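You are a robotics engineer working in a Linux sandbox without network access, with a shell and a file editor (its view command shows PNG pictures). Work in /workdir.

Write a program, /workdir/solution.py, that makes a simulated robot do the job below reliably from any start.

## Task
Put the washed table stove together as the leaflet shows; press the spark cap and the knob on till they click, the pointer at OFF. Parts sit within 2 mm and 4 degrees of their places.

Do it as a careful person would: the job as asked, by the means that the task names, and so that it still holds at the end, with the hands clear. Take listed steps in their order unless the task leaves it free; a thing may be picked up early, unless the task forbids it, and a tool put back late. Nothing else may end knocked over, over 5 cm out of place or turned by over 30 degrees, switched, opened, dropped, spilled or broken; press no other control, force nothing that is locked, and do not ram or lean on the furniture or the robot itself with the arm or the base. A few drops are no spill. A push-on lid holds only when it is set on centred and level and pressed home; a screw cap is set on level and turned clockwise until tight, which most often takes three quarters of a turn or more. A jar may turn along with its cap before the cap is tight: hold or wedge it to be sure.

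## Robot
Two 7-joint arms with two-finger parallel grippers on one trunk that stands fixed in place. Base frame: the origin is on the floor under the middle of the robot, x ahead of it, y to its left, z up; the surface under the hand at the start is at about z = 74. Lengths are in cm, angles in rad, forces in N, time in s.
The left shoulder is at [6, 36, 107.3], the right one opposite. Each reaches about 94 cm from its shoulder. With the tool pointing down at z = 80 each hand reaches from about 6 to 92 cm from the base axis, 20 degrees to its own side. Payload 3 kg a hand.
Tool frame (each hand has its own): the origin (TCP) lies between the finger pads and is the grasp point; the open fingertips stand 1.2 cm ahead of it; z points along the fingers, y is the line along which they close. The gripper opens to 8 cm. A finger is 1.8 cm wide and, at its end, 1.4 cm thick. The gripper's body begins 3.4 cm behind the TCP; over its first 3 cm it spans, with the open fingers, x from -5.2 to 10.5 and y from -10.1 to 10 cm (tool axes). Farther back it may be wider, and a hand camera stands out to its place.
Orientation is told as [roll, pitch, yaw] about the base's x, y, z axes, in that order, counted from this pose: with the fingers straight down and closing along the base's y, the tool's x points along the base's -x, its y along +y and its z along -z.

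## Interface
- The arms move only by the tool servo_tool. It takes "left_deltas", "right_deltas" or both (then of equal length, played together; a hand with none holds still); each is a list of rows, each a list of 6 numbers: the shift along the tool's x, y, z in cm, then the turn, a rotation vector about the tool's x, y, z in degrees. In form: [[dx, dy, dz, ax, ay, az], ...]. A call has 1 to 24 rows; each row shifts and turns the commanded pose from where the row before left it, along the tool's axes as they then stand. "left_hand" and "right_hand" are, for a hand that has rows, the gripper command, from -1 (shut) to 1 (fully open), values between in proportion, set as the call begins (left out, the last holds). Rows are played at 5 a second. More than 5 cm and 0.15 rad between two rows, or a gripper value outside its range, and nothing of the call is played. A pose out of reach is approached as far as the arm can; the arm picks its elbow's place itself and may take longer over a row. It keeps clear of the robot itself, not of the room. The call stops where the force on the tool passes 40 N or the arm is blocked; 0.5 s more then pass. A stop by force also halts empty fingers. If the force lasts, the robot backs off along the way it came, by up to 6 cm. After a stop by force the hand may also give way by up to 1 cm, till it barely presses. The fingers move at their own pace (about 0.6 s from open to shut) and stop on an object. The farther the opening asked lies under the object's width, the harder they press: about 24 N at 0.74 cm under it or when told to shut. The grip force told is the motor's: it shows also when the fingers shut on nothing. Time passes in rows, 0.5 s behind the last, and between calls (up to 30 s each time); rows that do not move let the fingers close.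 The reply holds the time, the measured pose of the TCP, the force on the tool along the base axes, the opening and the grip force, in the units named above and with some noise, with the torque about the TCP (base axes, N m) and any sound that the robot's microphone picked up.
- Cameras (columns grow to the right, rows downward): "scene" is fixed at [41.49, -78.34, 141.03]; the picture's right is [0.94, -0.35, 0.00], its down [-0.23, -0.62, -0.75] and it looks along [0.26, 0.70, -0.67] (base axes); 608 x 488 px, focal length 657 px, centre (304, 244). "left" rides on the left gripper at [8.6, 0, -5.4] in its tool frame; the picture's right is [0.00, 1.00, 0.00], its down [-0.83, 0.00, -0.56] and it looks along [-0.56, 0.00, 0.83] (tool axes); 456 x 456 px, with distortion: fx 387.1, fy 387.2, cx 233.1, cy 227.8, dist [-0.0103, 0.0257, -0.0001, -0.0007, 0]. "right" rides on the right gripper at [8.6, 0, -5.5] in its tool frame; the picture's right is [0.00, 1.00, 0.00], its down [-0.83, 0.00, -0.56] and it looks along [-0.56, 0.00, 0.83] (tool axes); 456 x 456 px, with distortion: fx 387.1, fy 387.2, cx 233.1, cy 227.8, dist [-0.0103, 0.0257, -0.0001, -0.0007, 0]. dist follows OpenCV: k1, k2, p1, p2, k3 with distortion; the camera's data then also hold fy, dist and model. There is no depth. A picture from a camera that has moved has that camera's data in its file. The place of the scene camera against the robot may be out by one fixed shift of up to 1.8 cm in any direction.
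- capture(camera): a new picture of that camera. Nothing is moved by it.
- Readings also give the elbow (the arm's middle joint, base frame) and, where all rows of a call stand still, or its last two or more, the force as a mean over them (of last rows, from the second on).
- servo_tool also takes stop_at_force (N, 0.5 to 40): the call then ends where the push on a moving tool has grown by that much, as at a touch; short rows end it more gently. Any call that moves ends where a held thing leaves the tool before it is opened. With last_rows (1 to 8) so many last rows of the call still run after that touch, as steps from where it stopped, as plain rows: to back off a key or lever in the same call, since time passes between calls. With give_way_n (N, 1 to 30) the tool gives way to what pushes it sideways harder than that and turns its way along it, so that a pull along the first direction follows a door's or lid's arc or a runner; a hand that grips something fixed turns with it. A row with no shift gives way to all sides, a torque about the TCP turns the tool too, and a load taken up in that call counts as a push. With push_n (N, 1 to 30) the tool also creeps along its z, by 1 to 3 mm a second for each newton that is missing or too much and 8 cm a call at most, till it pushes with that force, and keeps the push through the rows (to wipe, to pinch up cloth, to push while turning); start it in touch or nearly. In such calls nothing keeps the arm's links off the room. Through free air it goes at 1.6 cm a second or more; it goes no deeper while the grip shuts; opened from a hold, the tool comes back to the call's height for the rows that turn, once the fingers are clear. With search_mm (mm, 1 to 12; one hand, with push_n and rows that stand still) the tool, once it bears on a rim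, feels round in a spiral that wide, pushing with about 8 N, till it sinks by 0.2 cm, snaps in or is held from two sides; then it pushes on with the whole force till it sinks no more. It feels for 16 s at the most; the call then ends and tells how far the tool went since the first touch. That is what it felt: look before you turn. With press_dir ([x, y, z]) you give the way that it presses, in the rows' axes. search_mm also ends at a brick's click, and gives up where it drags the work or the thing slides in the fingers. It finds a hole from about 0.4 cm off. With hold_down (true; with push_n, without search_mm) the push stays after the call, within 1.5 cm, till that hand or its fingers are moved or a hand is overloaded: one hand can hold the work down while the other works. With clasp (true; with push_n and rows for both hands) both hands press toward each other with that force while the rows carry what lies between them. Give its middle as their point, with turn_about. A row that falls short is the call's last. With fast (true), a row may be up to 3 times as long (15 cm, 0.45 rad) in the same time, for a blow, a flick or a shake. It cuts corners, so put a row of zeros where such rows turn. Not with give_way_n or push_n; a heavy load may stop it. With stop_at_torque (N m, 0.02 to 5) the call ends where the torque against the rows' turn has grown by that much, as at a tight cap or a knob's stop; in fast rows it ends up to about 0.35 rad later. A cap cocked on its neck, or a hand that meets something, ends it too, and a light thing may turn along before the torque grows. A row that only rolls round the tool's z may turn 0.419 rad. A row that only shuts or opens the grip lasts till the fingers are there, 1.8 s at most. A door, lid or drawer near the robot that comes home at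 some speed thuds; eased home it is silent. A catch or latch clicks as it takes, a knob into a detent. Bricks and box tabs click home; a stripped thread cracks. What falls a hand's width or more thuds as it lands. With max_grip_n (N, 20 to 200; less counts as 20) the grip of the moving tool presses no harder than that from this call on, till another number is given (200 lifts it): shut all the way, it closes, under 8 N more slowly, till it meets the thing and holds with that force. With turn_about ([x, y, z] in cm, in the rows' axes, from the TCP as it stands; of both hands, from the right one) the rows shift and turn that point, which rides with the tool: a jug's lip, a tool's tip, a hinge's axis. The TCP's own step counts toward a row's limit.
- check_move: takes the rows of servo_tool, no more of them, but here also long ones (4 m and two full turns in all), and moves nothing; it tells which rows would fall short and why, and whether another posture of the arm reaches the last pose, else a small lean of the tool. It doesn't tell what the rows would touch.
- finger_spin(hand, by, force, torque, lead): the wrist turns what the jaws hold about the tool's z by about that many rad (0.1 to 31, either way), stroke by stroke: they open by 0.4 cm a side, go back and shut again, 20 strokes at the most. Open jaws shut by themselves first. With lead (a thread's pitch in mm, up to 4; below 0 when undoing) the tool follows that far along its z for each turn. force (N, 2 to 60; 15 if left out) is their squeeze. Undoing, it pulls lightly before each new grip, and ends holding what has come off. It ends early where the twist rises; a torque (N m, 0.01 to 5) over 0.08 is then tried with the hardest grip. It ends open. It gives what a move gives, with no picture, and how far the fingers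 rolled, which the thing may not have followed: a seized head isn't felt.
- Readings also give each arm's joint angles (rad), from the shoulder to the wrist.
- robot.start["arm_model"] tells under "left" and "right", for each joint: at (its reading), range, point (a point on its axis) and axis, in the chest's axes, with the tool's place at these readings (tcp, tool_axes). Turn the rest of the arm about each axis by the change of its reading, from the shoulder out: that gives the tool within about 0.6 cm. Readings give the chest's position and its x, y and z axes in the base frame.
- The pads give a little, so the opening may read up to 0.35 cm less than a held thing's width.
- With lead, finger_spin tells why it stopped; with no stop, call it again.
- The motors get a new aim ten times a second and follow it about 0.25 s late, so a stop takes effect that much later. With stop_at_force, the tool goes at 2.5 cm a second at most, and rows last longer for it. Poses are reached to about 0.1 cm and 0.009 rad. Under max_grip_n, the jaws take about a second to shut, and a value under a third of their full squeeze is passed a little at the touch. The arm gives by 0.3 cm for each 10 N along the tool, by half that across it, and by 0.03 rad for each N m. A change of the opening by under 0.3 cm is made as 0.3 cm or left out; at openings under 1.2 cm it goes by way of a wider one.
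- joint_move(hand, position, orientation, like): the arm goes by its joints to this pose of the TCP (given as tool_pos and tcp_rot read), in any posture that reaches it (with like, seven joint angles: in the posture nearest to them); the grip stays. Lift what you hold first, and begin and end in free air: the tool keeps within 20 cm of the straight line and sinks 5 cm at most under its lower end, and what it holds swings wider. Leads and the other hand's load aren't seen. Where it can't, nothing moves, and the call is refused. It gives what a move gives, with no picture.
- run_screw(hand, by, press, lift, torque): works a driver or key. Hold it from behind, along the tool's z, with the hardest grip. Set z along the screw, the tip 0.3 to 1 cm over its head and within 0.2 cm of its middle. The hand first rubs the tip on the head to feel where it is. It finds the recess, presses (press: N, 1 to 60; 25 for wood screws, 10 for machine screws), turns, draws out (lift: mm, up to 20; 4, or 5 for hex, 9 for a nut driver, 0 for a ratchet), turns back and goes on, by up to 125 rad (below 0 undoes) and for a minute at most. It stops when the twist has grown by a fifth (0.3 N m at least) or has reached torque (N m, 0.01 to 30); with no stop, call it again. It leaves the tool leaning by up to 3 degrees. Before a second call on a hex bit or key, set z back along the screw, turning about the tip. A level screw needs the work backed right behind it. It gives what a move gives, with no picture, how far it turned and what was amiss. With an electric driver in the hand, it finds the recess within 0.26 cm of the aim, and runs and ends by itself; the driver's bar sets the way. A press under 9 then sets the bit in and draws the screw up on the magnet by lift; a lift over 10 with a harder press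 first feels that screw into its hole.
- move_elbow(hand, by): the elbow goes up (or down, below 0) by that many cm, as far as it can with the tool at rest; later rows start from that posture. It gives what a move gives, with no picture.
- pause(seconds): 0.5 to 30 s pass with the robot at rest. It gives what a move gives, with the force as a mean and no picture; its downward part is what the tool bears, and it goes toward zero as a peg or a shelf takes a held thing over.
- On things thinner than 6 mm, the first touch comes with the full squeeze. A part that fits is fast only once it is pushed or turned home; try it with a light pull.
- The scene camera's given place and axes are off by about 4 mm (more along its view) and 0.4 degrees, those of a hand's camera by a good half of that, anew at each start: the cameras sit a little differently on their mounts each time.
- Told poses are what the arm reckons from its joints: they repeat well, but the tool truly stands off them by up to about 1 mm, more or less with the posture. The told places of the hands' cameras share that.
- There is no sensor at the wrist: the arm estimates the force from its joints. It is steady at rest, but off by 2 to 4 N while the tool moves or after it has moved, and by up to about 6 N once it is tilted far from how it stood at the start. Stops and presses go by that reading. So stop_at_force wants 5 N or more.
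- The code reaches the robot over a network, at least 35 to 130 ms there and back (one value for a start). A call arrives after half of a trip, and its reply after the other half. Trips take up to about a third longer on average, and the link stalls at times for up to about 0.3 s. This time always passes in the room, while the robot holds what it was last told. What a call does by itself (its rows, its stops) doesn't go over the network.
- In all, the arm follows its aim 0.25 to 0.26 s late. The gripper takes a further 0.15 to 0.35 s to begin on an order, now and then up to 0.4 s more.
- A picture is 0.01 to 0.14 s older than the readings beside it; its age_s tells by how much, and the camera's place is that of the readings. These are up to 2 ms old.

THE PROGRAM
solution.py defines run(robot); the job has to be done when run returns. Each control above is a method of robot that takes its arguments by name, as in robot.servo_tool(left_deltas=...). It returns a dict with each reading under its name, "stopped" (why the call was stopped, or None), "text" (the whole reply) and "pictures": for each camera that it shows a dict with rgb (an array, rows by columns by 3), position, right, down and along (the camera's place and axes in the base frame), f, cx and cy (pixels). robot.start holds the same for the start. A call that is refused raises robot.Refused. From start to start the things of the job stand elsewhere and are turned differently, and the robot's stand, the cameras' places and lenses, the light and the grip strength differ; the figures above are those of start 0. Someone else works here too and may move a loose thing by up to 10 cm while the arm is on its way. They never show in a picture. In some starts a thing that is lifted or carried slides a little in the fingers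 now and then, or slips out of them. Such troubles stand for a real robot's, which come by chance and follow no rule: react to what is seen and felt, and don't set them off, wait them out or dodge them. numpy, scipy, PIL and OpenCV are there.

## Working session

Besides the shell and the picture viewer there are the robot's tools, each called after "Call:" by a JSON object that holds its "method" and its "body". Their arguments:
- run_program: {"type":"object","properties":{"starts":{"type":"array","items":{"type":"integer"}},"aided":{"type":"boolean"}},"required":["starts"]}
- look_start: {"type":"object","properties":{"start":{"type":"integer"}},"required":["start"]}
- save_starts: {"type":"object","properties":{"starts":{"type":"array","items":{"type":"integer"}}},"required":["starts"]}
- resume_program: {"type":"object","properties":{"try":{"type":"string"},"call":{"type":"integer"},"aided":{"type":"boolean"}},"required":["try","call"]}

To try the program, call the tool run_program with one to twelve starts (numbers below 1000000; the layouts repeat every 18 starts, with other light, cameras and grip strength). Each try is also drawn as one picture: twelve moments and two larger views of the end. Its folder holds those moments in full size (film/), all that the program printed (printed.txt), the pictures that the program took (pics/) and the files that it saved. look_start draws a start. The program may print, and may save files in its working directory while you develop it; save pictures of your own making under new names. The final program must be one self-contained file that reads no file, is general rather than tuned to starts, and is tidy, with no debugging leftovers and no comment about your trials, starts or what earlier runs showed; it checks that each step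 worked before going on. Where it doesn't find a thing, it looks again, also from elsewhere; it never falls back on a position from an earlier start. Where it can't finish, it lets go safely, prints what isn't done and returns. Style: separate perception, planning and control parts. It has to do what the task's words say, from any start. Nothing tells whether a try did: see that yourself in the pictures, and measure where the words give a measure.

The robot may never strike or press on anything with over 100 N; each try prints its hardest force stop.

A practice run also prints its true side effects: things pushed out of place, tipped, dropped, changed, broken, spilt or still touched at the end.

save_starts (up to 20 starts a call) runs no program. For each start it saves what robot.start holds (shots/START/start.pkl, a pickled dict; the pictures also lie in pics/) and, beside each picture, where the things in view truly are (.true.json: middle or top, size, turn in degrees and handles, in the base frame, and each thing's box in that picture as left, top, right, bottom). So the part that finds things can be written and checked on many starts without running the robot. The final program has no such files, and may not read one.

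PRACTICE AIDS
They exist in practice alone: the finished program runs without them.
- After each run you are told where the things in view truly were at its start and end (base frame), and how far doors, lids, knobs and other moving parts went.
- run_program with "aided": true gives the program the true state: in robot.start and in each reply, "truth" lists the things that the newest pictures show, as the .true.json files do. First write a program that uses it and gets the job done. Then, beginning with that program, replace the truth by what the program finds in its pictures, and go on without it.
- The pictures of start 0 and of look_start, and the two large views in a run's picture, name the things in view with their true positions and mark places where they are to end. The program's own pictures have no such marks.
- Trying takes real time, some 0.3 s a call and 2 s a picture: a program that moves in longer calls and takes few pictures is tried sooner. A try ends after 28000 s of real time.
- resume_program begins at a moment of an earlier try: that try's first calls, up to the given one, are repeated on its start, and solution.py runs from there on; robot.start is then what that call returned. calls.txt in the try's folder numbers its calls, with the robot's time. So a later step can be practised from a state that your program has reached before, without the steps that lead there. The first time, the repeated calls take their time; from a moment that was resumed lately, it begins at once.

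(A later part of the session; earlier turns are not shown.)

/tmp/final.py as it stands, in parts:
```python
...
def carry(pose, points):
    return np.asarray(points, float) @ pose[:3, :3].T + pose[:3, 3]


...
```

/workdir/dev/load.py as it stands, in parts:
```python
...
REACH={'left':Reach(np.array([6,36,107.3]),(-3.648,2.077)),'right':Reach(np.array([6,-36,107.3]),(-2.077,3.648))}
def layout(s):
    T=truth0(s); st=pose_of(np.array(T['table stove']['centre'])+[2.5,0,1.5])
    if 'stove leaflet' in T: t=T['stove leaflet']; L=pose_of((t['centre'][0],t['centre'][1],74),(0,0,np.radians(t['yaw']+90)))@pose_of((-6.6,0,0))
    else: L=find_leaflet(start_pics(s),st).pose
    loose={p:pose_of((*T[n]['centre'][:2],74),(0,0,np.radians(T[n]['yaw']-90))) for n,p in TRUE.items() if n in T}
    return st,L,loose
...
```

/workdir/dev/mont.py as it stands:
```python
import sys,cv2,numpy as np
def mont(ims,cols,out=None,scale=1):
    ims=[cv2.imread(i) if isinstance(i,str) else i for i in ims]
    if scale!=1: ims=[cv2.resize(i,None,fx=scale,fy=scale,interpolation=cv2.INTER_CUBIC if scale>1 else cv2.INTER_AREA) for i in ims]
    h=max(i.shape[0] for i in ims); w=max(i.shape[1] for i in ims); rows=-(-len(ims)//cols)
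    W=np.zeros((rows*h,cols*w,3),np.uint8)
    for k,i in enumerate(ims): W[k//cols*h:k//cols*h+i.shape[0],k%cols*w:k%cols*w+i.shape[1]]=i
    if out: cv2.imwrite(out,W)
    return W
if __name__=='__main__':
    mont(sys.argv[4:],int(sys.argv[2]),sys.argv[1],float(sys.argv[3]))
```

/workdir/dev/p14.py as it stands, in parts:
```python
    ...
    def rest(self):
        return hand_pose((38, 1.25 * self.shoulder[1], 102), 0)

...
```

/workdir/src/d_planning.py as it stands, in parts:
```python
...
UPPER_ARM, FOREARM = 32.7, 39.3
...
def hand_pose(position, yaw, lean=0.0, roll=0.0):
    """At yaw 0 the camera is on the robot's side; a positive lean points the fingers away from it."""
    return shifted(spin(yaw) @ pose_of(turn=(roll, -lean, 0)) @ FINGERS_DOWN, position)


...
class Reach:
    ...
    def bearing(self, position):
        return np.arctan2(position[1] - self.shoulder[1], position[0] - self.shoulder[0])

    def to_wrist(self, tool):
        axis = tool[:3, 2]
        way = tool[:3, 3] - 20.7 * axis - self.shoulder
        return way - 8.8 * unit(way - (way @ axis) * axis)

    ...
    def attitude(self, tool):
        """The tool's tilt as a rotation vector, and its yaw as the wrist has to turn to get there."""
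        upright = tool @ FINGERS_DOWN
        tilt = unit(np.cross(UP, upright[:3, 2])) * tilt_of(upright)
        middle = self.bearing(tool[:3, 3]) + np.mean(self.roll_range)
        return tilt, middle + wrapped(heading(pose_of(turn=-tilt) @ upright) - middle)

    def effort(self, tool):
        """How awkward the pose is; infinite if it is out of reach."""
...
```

```bash
cd /workdir && sed -n 1,360p src/e_control.py
```

```text
# ======================================================================================
# Control
# ======================================================================================

OFF_CENTRE = 0.12   # a part farther than this off the burner's axis is slid back
OFF_SEAT = 0.45     # a part farther than this off its seat lies beside it
OFF_TURN = 0.04     # a part turned by more than this is set on anew


class Unfinished(Exception):
    """The job cannot go on; the text says why."""


class Arm:
    """One arm with its gripper and camera."""
    GUARD = {"stop_at_force": 7}
    REST = [[0.0] * 6]

    def __init__(self, robot, side):
        self.robot, self.side = robot, side
        start, model = robot.start, robot.start["arm_model"][side]
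        shoulder = np.array(start["chest position"]) + np.array(model["point"][0]) @ np.array(start["chest axes"])
        handedness = -np.sign(np.dot(model["axis"][-1], model["tool_axes"][2]))
        self.reach = Reach(shoulder, tuple(sorted(handedness * np.array(model["range"][-1]))))
        self.joint_ranges = np.array(model["range"])
        self.clicks = 0
        self._read(start)
        self.first_posture = self.joints
        self.aim, self.asked = self.pose, self.opening
        self.mount = inverse(self.pose) @ camera_pose(start["pictures"][side])
        self.mount_error = np.eye(4)
        self.stove_error = np.eye(4)  # how far off this arm reckons the stove
        self.load = None              # the part in the hand and its pose in the tool's frame

    def _read(self, reply):
        turn = Rotation.from_euler("xyz", reply[f"{self.side}_tcp_rot"]).as_matrix()
        self.pose = pose_of(reply[f"{self.side}_tool_pos"], turn) @ FINGERS_DOWN
        self.opening, self.joints = reply[f"{self.side}_grip_width"], reply[f"{self.side}_joint angles"]
        self.clicks += any(word in line for line in reply["text"].splitlines() if line.startswith("heard")
                           for word in ("snap", "click"))

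    def _servo(self, rows, **options):
        """Plays the rows; tells whether the tool followed them to their end."""
        for first in range(0, len(rows), 24):
            reply = self.robot.servo_tool(**{f"{self.side}_deltas": rows[first:first + 24]}, **options)
            self._read(reply)
            if reply["stopped"]:
                self.check_grip()
                break
        else:
            if is_near(self.pose, self.aim, 1.0, 0.05):
                return True
        self.aim = self.pose
        return False

    @property
    def grip(self):
        """How the part in the hand is held."""
        part, in_hand = self.load
        return part.grip_of(inverse(in_hand))

    def check_grip(self):
        """Notes it if the jaws have gone on to where they were told: then the part has left them."""
        if self.load and not self.grip.holds_at(self.opening):
            self._read(self.robot.pause(seconds=1.0))
            if abs(self.opening - self.asked) < 0.15:
                note("lost", self.load[0].name, self.pose[:3, 3], self.opening)
                self.load = None

    @property
    def cramped(self):
        """Whether a joint is at its limit, or the shoulder or the wrist has flipped over."""
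        joints = np.array(self.joints)
        return np.abs(self.joint_ranges - joints[:, None]).min() < 0.05 or np.abs(joints[[0, 2, 4]]).max() > 2.2

    def swing(self, end):
        """Goes to the pose by the joints, into the posture in which the arm began, if it can; only for free air."""
        angles = Rotation.from_matrix((end @ FINGERS_DOWN)[:3, :3]).as_euler("xyz")
        try:
            self._read(self.robot.joint_move(hand=self.side, position=end[:3, 3].tolist(),
                                             orientation=angles.tolist(), like=self.first_posture))
        except self.robot.Refused:
            return
        self.aim = self.pose

    def picture(self, data=None):
        data = data or self.robot.capture(camera=self.side)["pictures"][self.side]
        return Picture(data, camera_pose(data) @ inverse(self.mount), self.opening, self.mount_error)

    def follow(self, waypoints, stride=2.5, **options):
        """Moves the aim through the waypoints, with a halt at each so that no corner is cut."""
        rows = []
        for waypoint in waypoints:
            if np.abs(waypoint - self.aim).max() < 1e-3:
                continue
            rows += self.REST * bool(rows)
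            for pose in self.reach.steps(self.aim, waypoint, stride):
                step, self.aim = inverse(self.aim) @ pose, pose
                rows.append([*step[:3, 3].tolist(), *np.degrees(turn_between(np.eye(4), step)).tolist()])
        return self._servo(rows, **options)

    def aim_for(self, target, share=1.0):
        """The aim that makes up for that share of how far the tool stands off the target."""
        miss = np.concatenate([target[:3, 3] - self.pose[:3, 3], turn_between(self.pose, target)])
        return nudged(self.aim, share * miss)

    def settle(self, target):
        """Comes as near to the target as the joints' friction allows, backing off a little for each new try."""
        for tolerance in np.linspace(0.03, 0.065, 7):
            miss = target[:3, 3] - self.pose[:3, 3]
            if np.hypot(*miss[:2]) < tolerance and is_near(self.pose, target, 0.15, 0.008):
                break
            aim = self.aim_for(target, 0.8)
            if not self.follow([shifted(aim, (0.2, 0.2, 0.3)), aim], 0.5, **self.GUARD):
                return False
        return True

    def lower(self, target, entry, way=UP, exactly=False):
        """Comes down onto the target, lined up before the last stretch; tells whether it got there."""
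        above = shifted(target, (entry + 0.3) * way)
        if all(self.follow([self.aim_for(shifted(above, height * way))], 0.5, **self.GUARD) for height in (0.5, 0)) \
                and (not exactly or self.settle(above)):
            depth = (self.pose - target)[:3, 3] @ way
            self.follow([shifted(self.aim, -depth * way)], 0.3, **self.GUARD)
        return is_near(self.pose, target, 0.25, 0.05)

    def rise(self, height):
        self.follow([raised(self.aim, height)], 1.2)
        self.aim = self.pose

    def set_opening(self, opening):
        if abs(opening - self.asked) > 0.05:
            self.asked = opening
            self._servo(self.REST * 5, **{f"{self.side}_hand": opening / 4 - 1})

    def let_go(self):
        opening, self.load = self.grip.free, None
        self.set_opening(opening)
        self.rise(SEAT_HOVER)

    def push_down(self, force):
        self._servo(self.REST * 8, push_n=force)
        self.aim = self.pose

    def slide(self, touch, shift, sink):
        """Bears on what lies under the fingertips at that pose, by aiming that much deeper, and slides it along."""
        if not self.lower(raised(touch, 0.4), 0):
            return
        self.follow([raised(self.aim, -0.9)], 0.1, stop_at_force=6)
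        self.follow([raised(self.aim, -sink)], 0.1)
        goal = self.pose[:3, 3] + shift
        for _ in range(4):
            miss = (goal - self.pose[:3, 3]) * (1, 1, 0)
            if np.linalg.norm(miss) < 0.045 or not self.follow([shifted(self.aim, miss)], 0.5):
                break


class Fitter:
    """Keeps track of where everything is and fits the parts one by one."""

    def __init__(self, robot):
        self.robot = robot
        self.arms = {side: Arm(robot, side) for side in ("left", "right")}
        self.reaches = {side: arm.reach for side, arm in self.arms.items()}
        self.busy = self.arms["left"]
        self.stove = self.leaflet = None
        self.far_edge = self.wall = None  # where the worktop ends, and the x that the hands stay short of
        self.loose = {}    # poses in the base frame
        self.fitted = {}   # poses in the stove's frame, of parts on or close to their seats
        self.cleared = []  # the places on the table from which parts were taken
        self.clicked = set()
        self.fallen = set()  # parts that may have tipped over or lie askew
        self.last_seen = None  # where to begin looking for parts that are missing

    # ----- what is known

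    @property
    def floor(self):
        return floors_of(self.stove)[0]

    @property
    def missing(self):
        return [part for part in LEAFLET_ORDER if part not in self.loose and part not in self.fitted]

    def on_stove(self, but=None):
        return [(part.shape, pose) for part, pose in self.fitted.items() if part is not but]

    def things(self, but=None):
        return [(STOVE, self.stove), (LEAFLET, self.leaflet),
                *[(shape, self.stove @ pose) for shape, pose in self.on_stove(but)],
                *[(part.shape, pose) for part, pose in self.loose.items() if part is not but]]

    def around(self, part):
        fitted = {other: self.stove @ pose for other, pose in self.fitted.items() if other is not SUPPORT}
        alike = {other: pose for other, pose in {**self.loose, **fitted}.items()
                 if other is not part and other.colour == part.colour}
        return Surroundings(self.stove, self.things(part), alike)

    def room(self, but=None):
        front = self.stove[0, 3] + WORKTOP[0, 0]
        return Room(self.floor, front, self.wall, self.things(but) + [(SILL, pose_of(self.leaflet[:3, 3]))])

    def release_pose(self, part):
        """Where in the stove's frame the part is to be let go: on the axis, as far as the part below allows."""
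        pose = raised(part.home, part.fall + 0.1 * part.clicks)
        if part in RESTS_ON:
            astray = self.fitted[RESTS_ON[part]][:2, 3]
            pose[:2, 3] = astray - (0 if part.fall else np.clip(astray, -0.04, 0.04))
        return pose

    def faults(self, part):
        """What is amiss with the part, as far as the last pictures of it show."""
        if part not in self.fitted:
            return {"not fitted"}
        pose = self.fitted[part]
        found = {"perched": is_perched(part, pose),
                 "beside its seat": np.hypot(*(pose - part.home)[:2, 3]) > OFF_SEAT,
                 "turned": part.period and abs(wrapped(heading(pose) - heading(part.home), part.period)) > OFF_TURN,
                 "off centre": part in ((DISC, RING) if RING in self.fitted else (LARGE_CROWN,))
                 and np.hypot(*pose[:2, 3]) > OFF_CENTRE,
                 "not clicked": part.clicks and part not in self.clicked}
        return {fault for fault in found if found[fault]}

    # ----- getting about

    def route(self, arm, end, but=None):
        """Takes the hand to the pose by a free way; tells whether it got there."""
        load = arm.load
        way = plan_route(arm.reach, self.room(but), arm.aim, end, arm.opening, load)
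        if way and arm.follow(way[0]) and arm.follow(way[1], 1.0, **arm.GUARD):
            return True
        note("route failed", arm.side, bool(way), arm.pose[:3, 3], end[:3, 3], arm.joints)
        if way and arm.load is load:
            arm.reach.missed.append(end)
        arm.follow([shifted(arm.aim, (-1, 0, 3))], 1.0, **arm.GUARD)
        return False

    def park(self, arm):
        """Takes the hand to its place of rest, and unwinds a cramped arm where there is room for it."""
        rest, cramped = arm.reach.rest, arm.cramped
        for _ in range(6):
            arrived = is_near(arm.aim, rest, 1, 0.1) or self.route(arm, rest)
            in_free_air = arm.pose[0, 3] < self.leaflet[0, 3] - 20 and arm.pose[2, 3] > self.floor + 24
            if in_free_air and (cramped or arm.cramped):
                note("unwind", arm.side, arm.pose[:3, 3], arm.joints)
                arm.swing(rest)
            if arrived or is_near(arm.aim, rest, 1, 0.1):
                return
        raise Unfinished(f"the {arm.side} hand finds no free way back")

    def travel(self, arm, end, but=None):
        """As route, with the other arm out of the way."""
        self.busy = arm
        for other in self.arms.values():
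            if other is not arm or arm.cramped:
                self.park(other)
        return self.route(arm, end, but)

    def look(self, arm, target, distance, turn=0.0, lean=0.0, roll=0.0):
        """A picture of the target from about that side, or None if the arm cannot get a view of it."""
        yaw = arm.reach.bearing(target) / 2 + turn
        attitudes = [(yaw + aside, lean + extra, share * roll) for share in (1, 0.5)
                     for extra in (0, 0.15, -0.15, 0.3, 0.5) for aside in (0, 0.4, -0.4)]
        tool = plan_view(arm.reach, self.room(), np.asarray(target, float), distance, attitudes, arm.load)
        if not arm.load:
            arm.set_opening(8)
        return arm.picture() if tool is not None and self.travel(arm, tool) else None

    def other_arm(self, arm):
        return self.arms["right" if arm.side == "left" else "left"]

    def nearer_arm(self, place):
        return min(self.arms.values(), key=lambda arm: np.linalg.norm(arm.reach.shoulder - place))

    # ----- finding things

    def survey(self):
        """Finds the stove, the leaflet and the parts, and how each camera sits on its hand."""
        pictures = [arm.picture(self.robot.start["pictures"][side]) for side, arm in self.arms.items()]
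        found = find_stove(pictures, TABLE + PLATE_HEIGHT)
        for side, y in (("left", 18), ("right", -18), ("left", 8), ("right", -8), ("left", 40), ("right", -40)):
            if found and found.backing > 0.55 and found.count > 180:
                break
            arm, other = self.arms[side], self.other_arm(self.arms[side])
            other.follow([raised(other.reach.rest, 6)])
            arm.follow([hand_pose((45, y, 108), 0)])
            pictures.append(arm.picture())
            found = find_stove(pictures[-1:], TABLE + PLATE_HEIGHT)
        else:
            raise Unfinished("the stove is not to be seen")
        self.stove = raised(found.pose, TABLE + PLATE_HEIGHT - found.pose[2, 3])
        self.leaflet = find_leaflet(pictures, self.stove).pose
        self.wall = self.leaflet[0, 3] + LEAFLET_DEPTH
        wide, stoves = [], []
        for arm in self.arms.values():
            self.stove = self.calibrate(arm)
            stoves.append(self.stove)
            side = np.sign(arm.reach.shoulder[1])
            for x, y in ((9, 20), (-7, 26)):
                wide.append(self.look(arm, carry(self.stove, (x, side * y, -PLATE_HEIGHT)), 42))
        for arm, stove in zip(self.arms.values(), stoves):
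            arm.stove_error = inverse(self.stove) @ stove
        wide = [picture for picture in wide if picture]
        leaflet = find_leaflet(wide, self.stove)
        note("leaflet", leaflet.pose[:3, 3], heading(leaflet.pose), leaflet.backing)
        self.leaflet = leaflet.pose
        self.loose = find_parts(LEAFLET_ORDER, wide, self.floor, self.things(), {})
        self.wall = self.far_edge = find_far_edge(wide, self.leaflet, self.things())
        self.last_seen = carry(self.stove, (-19, 3, 0))  # the strip that the wide views leave out

    def calibrate(self, arm):
        """Works out from several views how the camera sits on the hand; gives the stove's pose."""
        views = ((-5, 0, 27), (-3, -4, 17, 1.1), (1, 0, 18, 0, 0.35), (-3, 4, 17, -1.1), (-9, 0, 20, 0, -0.15, 0.3))
        pictures = [self.look(arm, carry(self.stove, (x, y, 0)), *view) for x, y, *view in views]
        pictures = [picture for picture in pictures if picture]
        if len(pictures) > 2:
            found, arm.mount_error = calibrate(pictures, self.stove)
            note("calibrated", arm.side, found.pose[:3, 3], turn_between(np.eye(4), found.pose), found.backing,
                 arm.mount_error[:3, 3], turn_between(np.eye(4), arm.mount_error), len(pictures))
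            if found.backing > BORNE_OUT:
                return found.pose
        raise Unfinished("the stove cannot be made out from near by")

    def search(self):
        """Looks for the missing parts where one was last seen, all over the table, and along the last carry."""
        near = np.array([*self.last_seen[:2], floor_at(self.stove, self.last_seen) or self.floor])
        self.search_fallen(near, 0.55)
        spots = [carry(self.stove, (x, y, -PLATE_HEIGHT)) for x in (-14, 1, 16) for y in (-32, -17, 0, 17, 34)]
        spots.sort(key=lambda spot: np.linalg.norm((spot - near)[:2]))
        for spot, distance in [(near, 28)] + [(spot, 36) for spot in spots]:
            picture = self.missing and self.look(self.nearer_arm(spot), spot, distance)
            if picture:
                self.spot(picture)
        trail = [np.array([*place[:2], self.floor]) for taken_from in self.cleared[-1:]
                 for place in np.linspace(self.stove[:3, 3], taken_from[:3, 3], 4)[1:]]
        for place in (near, *trail, self.stove[:3, 3]):
            self.search_fallen(place, 0.45)
        if self.missing:
            raise Unfinished(f"the {self.missing[0].name} is not to be found")

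    def search_fallen(self, near, backing):
        """Looks from several sides for parts that fell near that place; believes fits with that much backing."""
        pictures = []
        for turn in (0.5, -0.5, 1.3, -1.3):
            parts = [part for part in self.missing if part in self.fallen]
            picture = parts and self.look(self.nearer_arm(near), near, 27, turn, -0.15)
            pictures = [picture] + pictures[:1] if picture else pictures
            for part in parts if picture and len(pictures) > 1 else ():
                found = find_dropped(part, pictures, near, self.around(part))
                if found and found.backing > backing:
                    self.loose[part] = found.pose

    def spot(self, picture):
        """Notes where the picture shows missing parts, on the table or on the stove's plate."""
        for floor in floors_of(self.stove):
            standing = [part for part in self.missing if not (part.tilts and part in self.fallen)]
            found = find_parts(standing, [picture], floor, self.things(), self.loose) if standing else {}
            for part, pose in found.items():
```

```bash
cd /workdir && sed -n 360,700p src/e_control.py
```

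```text
            for part, pose in found.items():
                if self.around(part).is_on_floor(pose[:3, 3]):
                    self.loose[part] = pose
                note("spotted", part.name, part.middle(pose), part in self.loose)
            for part in [part for part in self.missing if part not in standing]:
                lying = best_of(fits_on_floor(part, picture, floor, self.around(part)))
                if lying and lying.backing > 0.55:
                    self.loose[part] = lying.pose
                    note("spotted", part.name, part.middle(lying.pose), tilt_of(lying.pose), lying.backing)

    def lose_sight(self, part, place, fallen=False):
        self.loose.pop(part, None)
        self.last_seen = place
        if fallen:
            self.fallen.add(part)

    def stove_in(self, arm, picture, before):
        """The stove's pose as this near picture shows it behind those things; None if it is not where it was."""
        stove = self.stove @ arm.stove_error
        others = self.on_stove() + [(shape, inverse(stove) @ pose) for shape, pose in before]
        found = sight_stove(picture.within(stove), others)
        note("stove", found.pose[:3, 3], heading(found.pose), found.backing, found.count)
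        if found.count < 60:
            return stove
        return stove @ found.pose if found.backing > 0.33 else None

    def find_stove_again(self, arm):
        """Looks whether the stove has shifted; while the pan support hides its sockets, it is taken to stand still."""
        for x in (-4, -10, 2):
            picture = self.look(arm, carry(self.stove, (x, 0, 0)), 32)
            found = picture and find_stove([picture], self.stove[2, 3])
            if found and found.backing > 0.35:
                pose = fit(STOVE, raised(found.pose, self.stove[2, 3] - found.pose[2, 3]), [picture], SLIDING).pose
                self.stove = pose @ inverse(arm.stove_error)
                note("stove again", self.stove[:3, 3], heading(self.stove), found.backing)
                return

    def measure(self, arm, picture, parts):
        """Notes how the parts lie at their seats; tells whether the picture shows them all."""
        stove = self.stove_in(arm, picture, [(part.shape, self.stove @ part.home) for part in parts])
        if stove is None:
            return False
        view, seen = picture.within(stove), True
        for part in parts:
            pose = sight_seated(part, view, [(STOVE, np.eye(4))] + self.on_stove(part))
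            if pose is None:
                seen = False
            else:
                self.fitted[part] = pose
        return seen

    def inspect(self, arm, parts, from_here=True):
        """Measures the parts at their seats, if need be from several sides; forgets the first that is not there."""
        if from_here and self.measure(arm, arm.picture(), parts):
            return
        target = carry(self.stove, np.mean([part.seat for part in parts], axis=0))
        for turn in (0, 0.9, -0.9):
            picture = self.look(arm, target, 19, turn)
            if picture and self.measure(arm, picture, parts):
                return
        self.find_stove_again(arm)
        picture = self.look(arm, carry(self.stove, parts[0].seat), 19)
        for part in parts:
            if not (picture and self.measure(arm, picture, [part])):
                self.fitted.pop(part, None)
                self.lose_sight(part, carry(self.stove, part.seat), fallen=True)
                return

    # ----- handling parts

    def hover(self, arm, part, tool):
        """Goes to the pose over a loose part; gives the part's pose as seen from there, or None if it has moved."""
        pose = self.loose[part]
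        arrived = self.travel(arm, tool)
        picture = arm.picture()
        seen = sight_loose(part, pose, picture, self.around(part), part in self.fallen)
        if seen is None:
            self.lose_sight(part, pose[:3, 3])
            self.spot(picture)
            return None
        self.loose[part] = seen
        if not arrived:
            self.doubt_surroundings(part)
        return seen if arrived and np.linalg.norm(part.middle(seen) - part.middle(pose)) < 1 else None

    def doubt_surroundings(self, part):
        """Something was in the hand's way: the parts around are to be looked for anew."""
        place = self.loose[part][:3, 3]
        for other, pose in list(self.loose.items()):
            if np.linalg.norm(pose[:3, 3] - place) < 20 and pose[2, 3] < self.floor + PLATE_HEIGHT - 1:
                self.lose_sight(other, place, fallen=other is part)

    def take(self, arm, part, grasp):
        """Picks the part up; tells whether it is then in the hand."""
        pose = self.loose[part]
        grip, way = part.grip_of(grasp), part.way_in(pose)
        arm.set_opening(grip.ready)
        seen = self.hover(arm, part, shifted(pose @ grasp, hover_height(part) * way))
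        if seen is None or not is_near(seen, pose, np.inf, 0.15 if part.period else np.inf) \
                or seen[:3, 2] @ pose[:3, 2] < np.cos(0.12):
            return False
        tool = seen @ grasp if part is SUPPORT else shifted(pose @ grasp, part.middle(seen) - part.middle(pose))
        if arm.lower(tool, part.height - grip.tip, way):
            arm.set_opening(grip.hold)
            note("grip", part.name, arm.pose[:3, 3] - tool[:3, 3], arm.opening)
            if grip.holds_at(arm.opening) or (part.has_tipped(seen) and arm.opening > 1):
                in_hand = inverse(arm.pose) @ seen
                in_hand[1, 3] = inverse(grasp)[1, 3]
                arm.load = (part, in_hand)
                if part.lowest(seen) < self.floor + 0.5:
                    self.cleared.append(pose_of((*part.middle(seen)[:2], self.floor)))
                del self.loose[part]
                arm.rise(2.5)
                return True
            arm.set_opening(grip.ready)
        arm.follow([shifted(tool, hover_height(part) * way)], 1.2)
        self.doubt_surroundings(part)
        return False

    def sight_load(self, arm, picture):
        """Notes how the part lies in the hand; tells whether it is seen there."""
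        arm.check_grip()
        seen = sight_held(*arm.load, picture) if arm.load else None
        if seen is not None:
            arm.load = (arm.load[0], seen)
        return seen is not None

    def put_on_seat(self, arm, part):
        """Carries the held part over its seat, lowers it and lets go; tells whether that worked."""
        if not self.sight_load(arm, arm.picture()):
            return False
        for _ in range(6):
            if not arm.load:
                break
            in_hand = arm.load[1]
            tool, _ = plan_setting(arm.reach, self.room(), part, in_hand, self.stove @ self.release_pose(part))
            if tool is None:
                break
            arrived = self.travel(arm, raised(tool, SEAT_HOVER - part.fall))
            picture = arm.picture()
            if not self.sight_load(arm, picture):
                break
            stove = self.stove_in(arm, picture, [(part.shape, picture.tool @ arm.load[1])])
            if stove is None:
                self.find_stove_again(arm)
            elif arrived and is_near(arm.load[1], in_hand, 0.3, 0.05):
                tool = lined_up(tool, arm.load[1], stove @ self.release_pose(part), part.period)
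                arm.lower(tool, part.entry, exactly=True)
                arrived = is_near(arm.pose, tool, part.entry - 0.3 if part.clicks else 0.25, 0.05)
                note("set", part.name, arrived, arm.pose[:3, 3] - tool[:3, 3], turn_between(tool, arm.pose))
                if arrived:
                    arm.let_go()
                    return True
                arm.follow([raised(tool, SEAT_HOVER - part.fall)], 1.2)
        return False

    def hand_over(self, giver):
        """Turns the held part over by passing it to the other hand; gives the arm that last had it."""
        taker = self.other_arm(giver)
        part, in_hand = giver.load
        giving, taking = plan_hand_over(giver.reach, taker.reach, self.stove, part, in_hand)
        taker.set_opening(part.wall.ready)
        if not (self.travel(giver, giving) and self.route(taker, taking @ APART)):
            return giver
        if taker.lower(taking, part.height + 1, -taking[:3, 2]):
            taker.set_opening(part.wall.hold)
        note("hand-over", part.name, giver.pose[:3, 3] - giving[:3, 3], taker.pose[:3, 3] - taking[:3, 3], taker.opening)
        holder, idle = (taker, giver) if part.wall.holds_at(taker.opening) else (giver, taker)
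        holder.load, idle.load = (part, inverse(holder.pose) @ giver.pose @ in_hand), None
        idle.set_opening(part.wall.free)
        idle.follow([idle.aim @ APART], 1.0, **idle.GUARD)
        return holder

    def put_back(self, arm):
        """Sets the held part down, as upright as may be, where it or another part lay on the table."""
        part = arm.load[0]
        for tool in itertools.islice(plan_put_downs(arm.reach, self.room(), *arm.load, self.cleared[::-1]), 6):
            if self.travel(arm, raised(tool, SEAT_HOVER)):
                if arm.follow([raised(tool, 0.6)], 0.6, **arm.GUARD):
                    arm.follow([arm.aim_for(tool)], 0.2, **arm.GUARD)
                note("putback", part.name, tool[:3, 3], arm.reach.attitude(tool), arm.pose[:3, 3] - tool[:3, 3])
                if is_near(arm.pose, tool, 1.2, 0.1):
                    arm.let_go()
                else:
                    arm.rise(SEAT_HOVER)
            if not arm.load:
                return
        raise Unfinished(f"there is no place to set the {part.name} down")

    def draw_aside(self, part):
        """Draws a part that no hand can get around to an opener place, with one fingertip."""
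        pose = self.loose[part]
        choice = plan_draw(self.reaches, self.room(part), self.stove, part, pose)
        if choice is None:
            if self.wall > self.far_edge:
                raise Unfinished(f"no hand can get at the {part.name}")
            self.wall += WALL_GAP
            return
        side, tool, shift = choice
        arm = self.arms[side]
        note("draw", part.name, arm.side, arm.reach.attitude(tool), shift)
        arm.set_opening(8)
        seen = self.hover(arm, part, raised(tool, HOVER))
        if seen is not None:
            tool = shifted(tool, part.middle(seen) - part.middle(pose))
            arm.slide(tool, shift, 0.35)
            self.loose[part] = shifted(seen, (arm.pose - tool)[:3, 3] * (1, 1, 0))
            arm.rise(HOVER)
            if part in self.fallen:
                self.lose_sight(part, self.loose[part][:3, 3])

    def bring(self, part):
        """Takes the loose part to its seat; one that has tipped over is first stood up on the table."""
        pose, room, seat = self.loose[part], self.room(part), self.stove @ self.release_pose(part)
        tipped = part.has_tipped(pose)
        if is_wedged(self.stove, part, pose):
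            choice = None
        elif tipped:
            choice = (plan_wall_grasp if part.wall else plan_righting)(self.reaches, room, part, pose)
        else:
            choice = plan_grasp(self.reaches, room, part, pose, seat)
        if choice is None:
            self.draw_aside(part)
            return
        side, grasp = choice
        arm = self.arms[side]
        note("plan", part.name, arm.side, arm.reach.attitude(pose @ grasp))
        if not self.take(arm, part, grasp):
            return
        if tipped and part.wall and arm.load:
            arm = self.hand_over(arm)
        clicks = arm.clicks
        seated = not tipped and self.put_on_seat(arm, part)
        if arm.load:
            self.put_back(arm)
        self.lose_sight(part, arm.pose[:3, 3], fallen=not seated)
        if seated or np.linalg.norm((arm.pose - seat)[:2, 3]) < part.grip.offset + 3:
            if part.clicks and arm.clicks > clicks:
                self.clicked.add(part)
            self.fitted[part] = part.home
            self.inspect(arm, [part, DISC] if part is RING else [part])

    def over_top(self, part):
        """Takes a hand over a part on the stove; gives its arm and the pose at which its fingertips rest on it."""
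        choice = plan_touch(self.reaches, self.busy.side, self.room(part), part, self.stove @ self.fitted[part])
        if choice is None:
            raise Unfinished(f"the fingers cannot get at the {part.name}")
        side, tool, opening = choice
        arm = self.arms[side]
        arm.set_opening(opening)
        if not self.travel(arm, raised(tool, HOVER)):
            raise Unfinished(f"the hand cannot get over the {part.name}")
        return arm, self.stove @ arm.stove_error @ inverse(self.stove) @ tool

    def ease_in(self, part):
        """Slides the part toward the burner's axis: a little past it if it has yet to drop into its seat."""
        astray = self.fitted[part][:3, 3] * (1, 1, 0)
        shift = -astray - 0.1 * unit(astray) * is_perched(part, self.fitted[part])
        arm, touch = self.over_top(part)
        arm.slide(touch, self.stove[:3, :3] @ shift, 0.15)
        note("eased", part.name, shift, arm.pose[:3, 3] - touch[:3, 3])
        arm.rise(SEAT_HOVER)
        self.inspect(arm, [RING, DISC] if RING in self.fitted else [part])

    def press(self, part):
        """Presses the part on with the shut fingertips until it clicks."""
        arm, touch = self.over_top(part)
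        clicks = arm.clicks
        arm.lower(touch, 0.2)
        for force in (9, 16, 22, 26, 30):
            if force < 25 or arm.clicks == clicks:
                arm.push_down(force)
                note("push", force, arm.pose[:3, 3] - touch[:3, 3], arm.clicks > clicks)
        if arm.clicks > clicks:
            self.clicked.add(part)
        arm.rise(SEAT_HOVER)
        self.inspect(arm, [part])

    def fit_part(self, part):
        """Works on the part until the pictures show no fault in it."""
        for _ in range(24):
            faults = self.faults(part)
            note("faults", part.name, faults)
            if not faults:
                return
            if self.missing:
                self.search()
            elif part in self.loose:
                self.bring(part)
            elif faults == {"off centre"} or part.fall:
                self.ease_in(part)
            elif faults == {"not clicked"}:
                self.press(part)
            else:
                self.loose[part] = self.stove @ self.fitted.pop(part)
                self.fallen.discard(part)
                self.clicked.discard(part)
        raise Unfinished(f"the {part.name} does not go home")

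    def assemble(self):
        self.survey()
        for part in LEAFLET_ORDER:
            self.fit_part(part)
            if part is RING:
                self.fit_part(DISC)
        self.inspect(self.nearer_arm(self.stove[:3, 3]), [SUPPORT, RING, DISC], from_here=False)
        for part in LEAFLET_ORDER:
            self.fit_part(part)

    def leave(self):
        """Sets down what is held and takes both hands clear."""
        for arm in self.arms.values():
            if arm.load:
                self.put_back(arm)
        if self.leaflet is not None:
            arm = self.nearer_arm(self.stove[:3, 3])
            if not self.look(arm, self.stove[:3, 3], 38):
                for arm in self.arms.values():
                    self.park(arm)


def run(robot):
    fitter = Fitter(robot)
    for stage in (fitter.assemble, fitter.leave):
        try:
            stage()
        except (Unfinished, robot.Refused) as reason:
            print("Stopped:", reason)
    faults = {part.name: ", ".join(sorted(fitter.faults(part))) for part in LEAFLET_ORDER}
    undone = [f"{name} ({fault})" for name, fault in faults.items() if fault]
    print("Not done: " + "; ".join(undone) if undone else "The stove is put together.")
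```

```bash
cd /workdir && cat dev/q7.py dev/hook_over.py dev/hook_slip.py dev/build.sh dev/final.py; cat dev/q5.py
```

```text
from q5 import *
for s in range(0,18,3):
    st,L,loose=layout(s)
    for part in (LARGE_CROWN,RING):
        if part not in loose: continue
        gone=LEAFLET_ORDER[:LEAFLET_ORDER.index(part)]
        things=[(STOVE,st),(LEAFLET,L)]+[(q.shape,st@q.home if q in gone else x) for q,x in loose.items() if q is not part]
        room=Room(74,st[0,3]-23,L[0,3]+LEAFLET_DEPTH,things+[(SILL,pose_of(L[:3,3]))])
        pose=pose_of(loose[part][:3,3])@part.lying(np.pi); t=time.time()
        c=plan_wall_grasp(REACH,room,part,pose)
        if not c: print(s,part.name,None); continue
        A=REACH[c[0]]; B=REACH['left' if c[0]=='right' else 'right']; ih=inverse(c[1])
        g,k=plan_hand_over(A,B,st,part,ih); ih2=inverse(k)@g@ih
        w1=plan_route(A,room,raised(pose@c[1],2.5),g,1.5,(part,ih)); w2=plan_route(B,room,B.rest,k@APART,3.5); w3=plan_route(A,room,g@APART,A.rest,3.5)
        downs=list(itertools.islice(plan_put_downs(B,room,part,ih2,[loose[q] for q in (*gone,part) if q in loose]),2))
        w4=downs and plan_route(B,room,k,raised(downs[0],4.5),1.5,(part,ih2))
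        print(s,part.name,c[0],g[:3,3],k[:3,3],round(A.effort(g),1),round(B.effort(k),1),[bool(w) for w in (w1,w2,w3,w4)],[(d[:3,3],round(float(tilt_of(d@ih2)),2)) for d in downs[:1]])


def _turn_over(self, part):
    """takes the upright wide part by its wall and turns it upside down, as a fall might"""
    pose, room = self.loose[part], self.room(part)
    fake = pose @ pose_of((0, 0, part.height), (np.pi, 0, 0))
    choice = plan_wall_grasp(self.reaches, room, part, fake)
    note("SABOTAGE", part.name, choice and (choice[0], self.reaches[choice[0]].attitude(fake @ choice[1])))
    if not choice: return
    arm = self.arms[choice[0]]; tool = fake @ choice[1]
    arm.set_opening(part.wall.ready)
    seen = self.hover(arm, part, raised(tool, 3.2))
    if seen is None: return
    tool = shifted(tool, part.middle(seen) - part.middle(pose))
    arm.lower(tool, 1.2); arm.set_opening(0); note("wall grip", arm.opening)
    arm.load = (part, inverse(choice[1])); self.cleared.append(pose_of((*part.middle(seen)[:2], self.floor))); del self.loose[part]
    arm.rise(2.5); arm = self.hand_over(arm); self.put_back(arm)
    self.lose_sight(part, arm.pose[:3, 3], fallen=True)
    self.search()
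    note("TIPPED", part.name, part.middle(self.loose[part]), tilt_of(self.loose[part]), [t for n, t in _state['truth'].items() if n.split()[-1] == part.name.split()[-1] and 'small' not in n])


_fit_part0 = Fitter.fit_part
def _fit_part(self, part):
    if _TIPS.pop(part, 0):
        if self.missing: self.search()
        if part in self.loose: _turn_over(self, part)
    _fit_part0(self, part)
    if part is RING: raise Unfinished("enough")
Fitter.fit_part = _fit_part
_TIPS = {LARGE_CROWN: 1, RING: 1}


_rng = None
_put0 = Fitter.put_on_seat
def _put(self, arm, part):
    global _rng
    if _rng is None: _rng = np.random.default_rng(int(abs(self.stove[0, 3]) * 1e5) % 9973)
    if part not in _DROPS or not arm.load: return _put0(self, arm, part)
    _DROPS.remove(part)
    if _rng.uniform() > (0.8 if part.grip.inside else 0.5): return _put0(self, arm, part)
    tool, _ = plan_setting(arm.reach, self.room(), part, arm.load[1], self.stove @ self.release_pose(part))
    end = raised(tool, SEAT_HOVER - part.fall)
    way = plan_route(arm.reach, self.room(), arm.aim, end, arm.opening, arm.load)
    if not way: return _put0(self, arm, part)
    steps = arm.reach.steps(*way[0][-2:], 0.5); share = _rng.uniform(0.15, 1)
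    arm.follow(way[0][:-1] + [steps[int(share * len(steps))]])
    note("SABOTAGE release", part.name, share, arm.pose[:3, 3] - self.stove[:3, 3])
    if arm.load:
        load, arm.load = arm.load, None
        arm.set_opening(part.grip.free); arm.rise(1.0); arm.set_opening(part.grip.hold); arm.load = load
        if part.grip.inside: arm.follow([raised(way[0][-1], 1.0)]); arm.follow(way[1], 1.0, **arm.GUARD)
        arm.check_grip()
    return False
Fitter.put_on_seat = _put
_DROPS = list(LEAFLET_ORDER)
_search0 = Fitter.search
def _search(self):
    before = self.missing; t = _time.process_time()
    try: _search0(self)
    finally:
        for part in before:
            T = [t for n, t in _state['truth'].items() if n.split()[-1] == part.name.split()[-1] and ('small' in n) == (part in (SMALL_CROWN, DISC))]
            note("TRUTH", part.name, T and (T[0]['centre'], T[0].get('tilt')), 'got', part in self.loose and (part.middle(self.loose[part]), round(np.degrees(tilt_of(self.loose[part])))), round(_time.process_time() - t, 1))
Fitter.search = _search
_fit_part1 = Fitter.fit_part
def _fit_part2(self, part):
    try: _fit_part1(self, part)
    except Unfinished as e:
        note("UNFINISHED", e); raise
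Fitter.fit_part = _fit_part2
#!/bin/bash
# build.sh [extra files]: development build
cd /workdir; cat src/[a-e]_*.py dev/debug_tail.py "$@" > solution.py; python3 -c "import ast;ast.parse(open('solution.py').read())"
"""src -> solution.py without the development notes"""
import ast,glob,re,sys
text=''.join(open(f).read() for f in sorted(glob.glob('/workdir/src/[a-e]_*.py')))
def is_note(n):
    if isinstance(n,ast.Expr) and isinstance(n.value,ast.Call) and getattr(n.value.func,'id','')=='note': return True
    return isinstance(n,ast.For) and all(is_note(b) for b in n.body)
drop=set()
for n in ast.walk(ast.parse(text)):
    if is_note(n): drop|=set(range(n.lineno,n.end_lineno+1))
out=''.join(l for i,l in enumerate(text.splitlines(True),1) if i not in drop)
tree=ast.parse(out)
assert 'note(' not in out
for i,l in enumerate(out.splitlines(),1):
    if len(l)>120: print('long',i,len(l),l.strip()[:110])
names={}
for n in ast.walk(tree):
    if isinstance(n,(ast.FunctionDef,ast.ClassDef)): names[n.name]=n.lineno
    if isinstance(n,ast.Name) and isinstance(n.ctx,ast.Store): names[n.id]=n.lineno
    if isinstance(n,ast.Attribute) and isinstance(n.ctx,ast.Store): names[n.attr]=n.lineno
used={n.id for n in ast.walk(tree) if isinstance(n,ast.Name) and isinstance(n.ctx,ast.Load)}|{n.attr for n in ast.walk(tree) if isinstance(n,ast.Attribute) and isinstance(n.ctx,ast.Load)}
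print('unused',[k for k in names if k not in used and not k.startswith('_') and k!='run'])
for f in ast.walk(tree):
    if isinstance(f,ast.FunctionDef):
        loads={n.id for n in ast.walk(f) if isinstance(n,ast.Name) and isinstance(n.ctx,ast.Load)}
        stores={n.id for n in ast.walk(f) if isinstance(n,ast.Name) and isinstance(n.ctx,ast.Store)}|{a.arg for a in f.args.args}
        idle=stores-loads-{'_','self'}
        if idle: print('idle in',f.name,idle)
open(sys.argv[1] if len(sys.argv)>1 else '/workdir/solution.py','w').write(out); print(len(out.splitlines()),'lines')
from load import *
def world(name,n,part):
    T=pic(name,n).truth; st,L,_=layout(int(name.split('start')[1])%18); poses={}
    for k,q in TRUE.items():
        if k in T and q is not part: poses[q]=pose_of(np.array(T[k]['centre'])-q.height/2*UP,(0,0,np.radians(T[k]['yaw']-90)))
    things=[(STOVE,st),(LEAFLET,L)]+[(q.shape,x) for q,x in poses.items()]
    around=Surroundings(st,things,{q:x for q,x in poses.items() if q.colour==part.colour and q is not SUPPORT})
    room=Room(74,st[0,3]-23,L[0,3]+LEAFLET_DEPTH,things+[(SILL,pose_of(L[:3,3]))])
    return st,around,room,T
if __name__=='__main__':
    name='036_start235'; st,around,room,T=world(name,83,RING); print(T['black flame ring'])
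    pics=[pic(name,83),pic(name,82)]
    f=find_dropped(RING,pics,st[:3,3],around); pose=f.pose; print(pose)
    ar=room.handling(RING.shape,pose); part=RING
    for turn in YAWS:
        g=grasp_on(part,turn,0,1,0); tool=pose@g
        print(round(turn,2),[round(r.effort(tool),1) for r in REACH.values()],[round(ar.gap(shifted(tool,h*pose[:3,2]),1.9,landing=True),2) for h in (0,1.5,3)],round(box_gap(carry(inverse(tool),room.points),HAND_BOXES),2))
    name='036_start236'
    for n in (32,33,34):
        st,around,room,T=world(name,n,SMALL_CROWN); print(T['small brass crown'])
        pics=[pic(name,n),pic(name,n-1)]
        t=time.time(); f=find_dropped(SMALL_CROWN,pics,st[:3,3],around); print(time.time()-t)
```

```bash
cd /workdir/dev && cat load.py | head -60; cat > q12.py <<'E'
from q5 import *
st,L,loose=layout(0); print(st[:3,3])
for side in REACH:
    A=REACH[side]; print(side,A.shoulder,A.roll_range)
    for x in (40,45,50,55,60,65):
      for dy in (0,):
        g=hand_pose((x,np.sign(A.shoulder[1])*1.0,92),np.sign(A.shoulder[1])*np.pi/2,-np.pi/2)
        tilt,yaw=A.attitude(g); way=A.to_wrist(g)
        from_other = carry(g, [(0, 0, 0), (0, 0, -25)])[:, :2] - A.rest[:2, 3] * (1, -1)
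        s=np.linalg.norm(way)
        print(x,'z',g[:3,2].round(2),'x',g[:3,0].round(2),'roll',round(yaw-A.bearing(g[:3,3]),2),'stretch',round(s,1),'other',np.hypot(*from_other.T).min().round(1),'ang',np.arccos(g[:3,2]@way/s).round(2),'inline',(np.arccos((FOREARM ** 2 + s ** 2 - UPPER_ARM ** 2) / (2 * FOREARM * s)) + 0.21).round(2),A.effort(g))
E
python3 q12.py
```

```text
import sys,pickle,json,time,glob
sys.path.insert(0,'/workdir/dev')
from mont import mont
for f in sorted(glob.glob('/workdir/src/[a-e]_*.py')): exec(compile(open(f).read(),f,'exec'))
np.set_printoptions(precision=2,suppress=True,linewidth=170)
TRUE={'blue spill dish':DISH,'burner body':BODY,'small brass crown':SMALL_CROWN,'small flame disc':DISC,'large brass crown':LARGE_CROWN,'black flame ring':RING,'pan support':SUPPORT,'chrome bezel':BEZEL,'red spark cap':CAP,'stove knob':KNOB}
def tool_of(rep,h): return pose_of(rep[h+'_tool_pos'],Rotation.from_euler('xyz',rep[h+'_tcp_rot']).as_matrix()@np.diag([-1.,1,-1]))
def truth0(s):
    d={}
    for c in ['scene','left','right']:
        for t in json.load(open(f'/workdir/shots/{s%18}/pics/000_{c}.true.json'))['things']: d[t['name']]=t
    return d
def start_pics(s):
    st=pickle.load(open(f'/workdir/shots/{s}/start.pkl','rb'))
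    return [Picture(st['pictures'][h],tool_of(st,h),8,np.eye(4)) for h in('left','right')]
def rgb_of(p): return np.clip(np.exp(p.tones)-25,0,255)
def draw(p,items,size=456,crop=False,gamma=0.7):
    im=(255*(rgb_of(p)/255.)**gamma).astype(np.uint8)[:,:,::-1].copy(); U=[]
    im=(im*(0.6+0.4*p.open_view[...,None])).astype(np.uint8)
    for it in items:
        shape,pose=it[:2]; oth=it[2] if len(it)>2 else ()
        for _,pts,px,n,off,cl in edge_matches(shape,pose,[p],oth,3): U+=[(u,(abs(o)<1)&(c>0.2)) for u,o,c in zip(px,off,cl)]
    c=np.array([228,228.]); s=size/456
    if crop and U:
        q=np.array([u for u,_ in U]); lo=q.min(0)-10; hi=q.max(0)+10; c=(lo+hi)/2; s=size/(hi-lo).max()
    M=np.array([[-s,0,size/2+s*c[0]],[0,-s,size/2+s*c[1]]]); im=cv2.warpAffine(im,M,(size,size),flags=cv2.INTER_CUBIC)
    for u,g in U: cv2.circle(im,tuple(np.round((M[:,:2]@u+M[:,2])*16).astype(int)),12,(0,255,0) if g else (0,0,255),-1,cv2.LINE_AA,4)
    return im
def note(*w): print(*[round(float(x),3) if isinstance(x,(float,np.floating)) else x for x in w])
def pic(run,n):
    run='*_start%d'%run if isinstance(run,int) else run+'*'
    d=pickle.load(open(sorted(glob.glob(f'/workdir/runs/{run}'))[-1]+f'/p{n:03d}.pkl','rb')); data=dict(d['data'],rgb=cv2.imdecode(d['png'],1))
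    p=Picture(data,d['tool'],d['opening'],d['mount']); p.truth=d['truth']; p.side=d['side']; return p
REACH={'left':Reach(np.array([6,36,107.3]),(-3.648,2.077)),'right':Reach(np.array([6,-36,107.3]),(-2.077,3.648))}
def layout(s):
    T=truth0(s); st=pose_of(np.array(T['table stove']['centre'])+[2.5,0,1.5])
    if 'stove leaflet' in T: t=T['stove leaflet']; L=pose_of((t['centre'][0],t['centre'][1],74),(0,0,np.radians(t['yaw']+90)))@pose_of((-6.6,0,0))
    else: L=find_leaflet(start_pics(s),st).pose
    loose={p:pose_of((*T[n]['centre'][:2],74),(0,0,np.radians(T[n]['yaw']-90))) for n,p in TRUE.items() if n in T}
    return st,L,loose
_cal=pickle.load(open('/workdir/dev/cal0.pkl','rb'))
_st0=pickle.load(open('/workdir/shots/0/start.pkl','rb'))
def oldpic(path,h,opening=8):
    d=pickle.load(open('/workdir/runs/'+path+'.pkl','rb'))['pic']; m=inverse(tool_of(_st0,h))@camera_pose(_st0['pictures'][h])
    c=np.array([_cal[h[0]+str(i)] for i in range(6)])
    return Picture(d,camera_pose(d)@inverse(m),opening,pose_of(c[:3],c[3:]))
def refine_shape(make,params,groups,steps=(0.03,0.015,0.007),sweeps=3,sig=0.5):
    """groups: list of [pose, pictures, freedom, others]; coordinate ascent on the mean edge strength along the model"""
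    for g in groups:
        for p in g[1]:
            if not hasattr(p,'G'):
                t=cv2.GaussianBlur(np.sqrt(np.exp(p.tones)),(0,0),sig); p.G=(cv2.Scharr(t,-1,1,0,scale=1/16),cv2.Scharr(t,-1,0,1,scale=1/16))
    def cost(q):
        sh=make(q); tot=0; n=0
        for pose,pics,fr,oth in groups:
            for _,pts,px,nm,off,cl in edge_matches(sh,pose,pics,oth,2.5):
                tot+=(cl/(1+(off/0.7)**2)).sum(); n+=len(cl)
        return tot/n
    for st in steps:
        for it in range(sweeps):
[71. -4. 79.]
left [  6.   36.  107.3] (-3.648, 2.077)
40 z [-0. -1. -0.] x [-0. -0.  1.] roll -3.91 stretch 31.9 other 46.0 ang 1.11 inline 1.14 inf
45 z [-0. -1. -0.] x [-0. -0.  1.] roll 2.3 stretch 36.1 other 46.5 ang 1.16 inline 1.1 inf
50 z [-0. -1. -0.] x [-0. -0.  1.] roll 2.24 stretch 40.4 other 47.5 ang 1.21 inline 1.06 inf
55 z [-0. -1. -0.] x [-0. -0.  1.] roll 2.19 stretch 44.9 other 49.0 ang 1.25 inline 1.0 inf
60 z [-0. -1. -0.] x [-0. -0.  1.] roll 2.15 stretch 49.4 other 51.0 ang 1.28 inline 0.93 inf
65 z [-0. -1. -0.] x [-0. -0.  1.] roll 2.11 stretch 54.1 other 53.3 ang 1.3 inline 0.85 inf
right [  6.  -36.  107.3] (-2.077, 3.648)
40 z [-0.  1. -0.] x [-0.  0.  1.] roll 3.91 stretch 31.9 other 46.0 ang 1.11 inline 1.14 inf
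45 z [-0.  1. -0.] x [-0.  0.  1.] roll -2.3 stretch 36.1 other 46.5 ang 1.16 inline 1.1 inf
50 z [-0.  1. -0.] x [-0.  0.  1.] roll -2.24 stretch 40.4 other 47.5 ang 1.21 inline 1.06 inf
55 z [-0.  1. -0.] x [-0.  0.  1.] roll -2.19 stretch 44.9 other 49.0 ang 1.25 inline 1.0 inf
60 z [-0.  1. -0.] x [-0.  0.  1.] roll -2.15 stretch 49.4 other 51.0 ang 1.28 inline 0.93 inf
65 z [-0.  1. -0.] x [-0.  0.  1.] roll -2.11 stretch 54.1 other 53.3 ang 1.3 inline 0.85 inf
```

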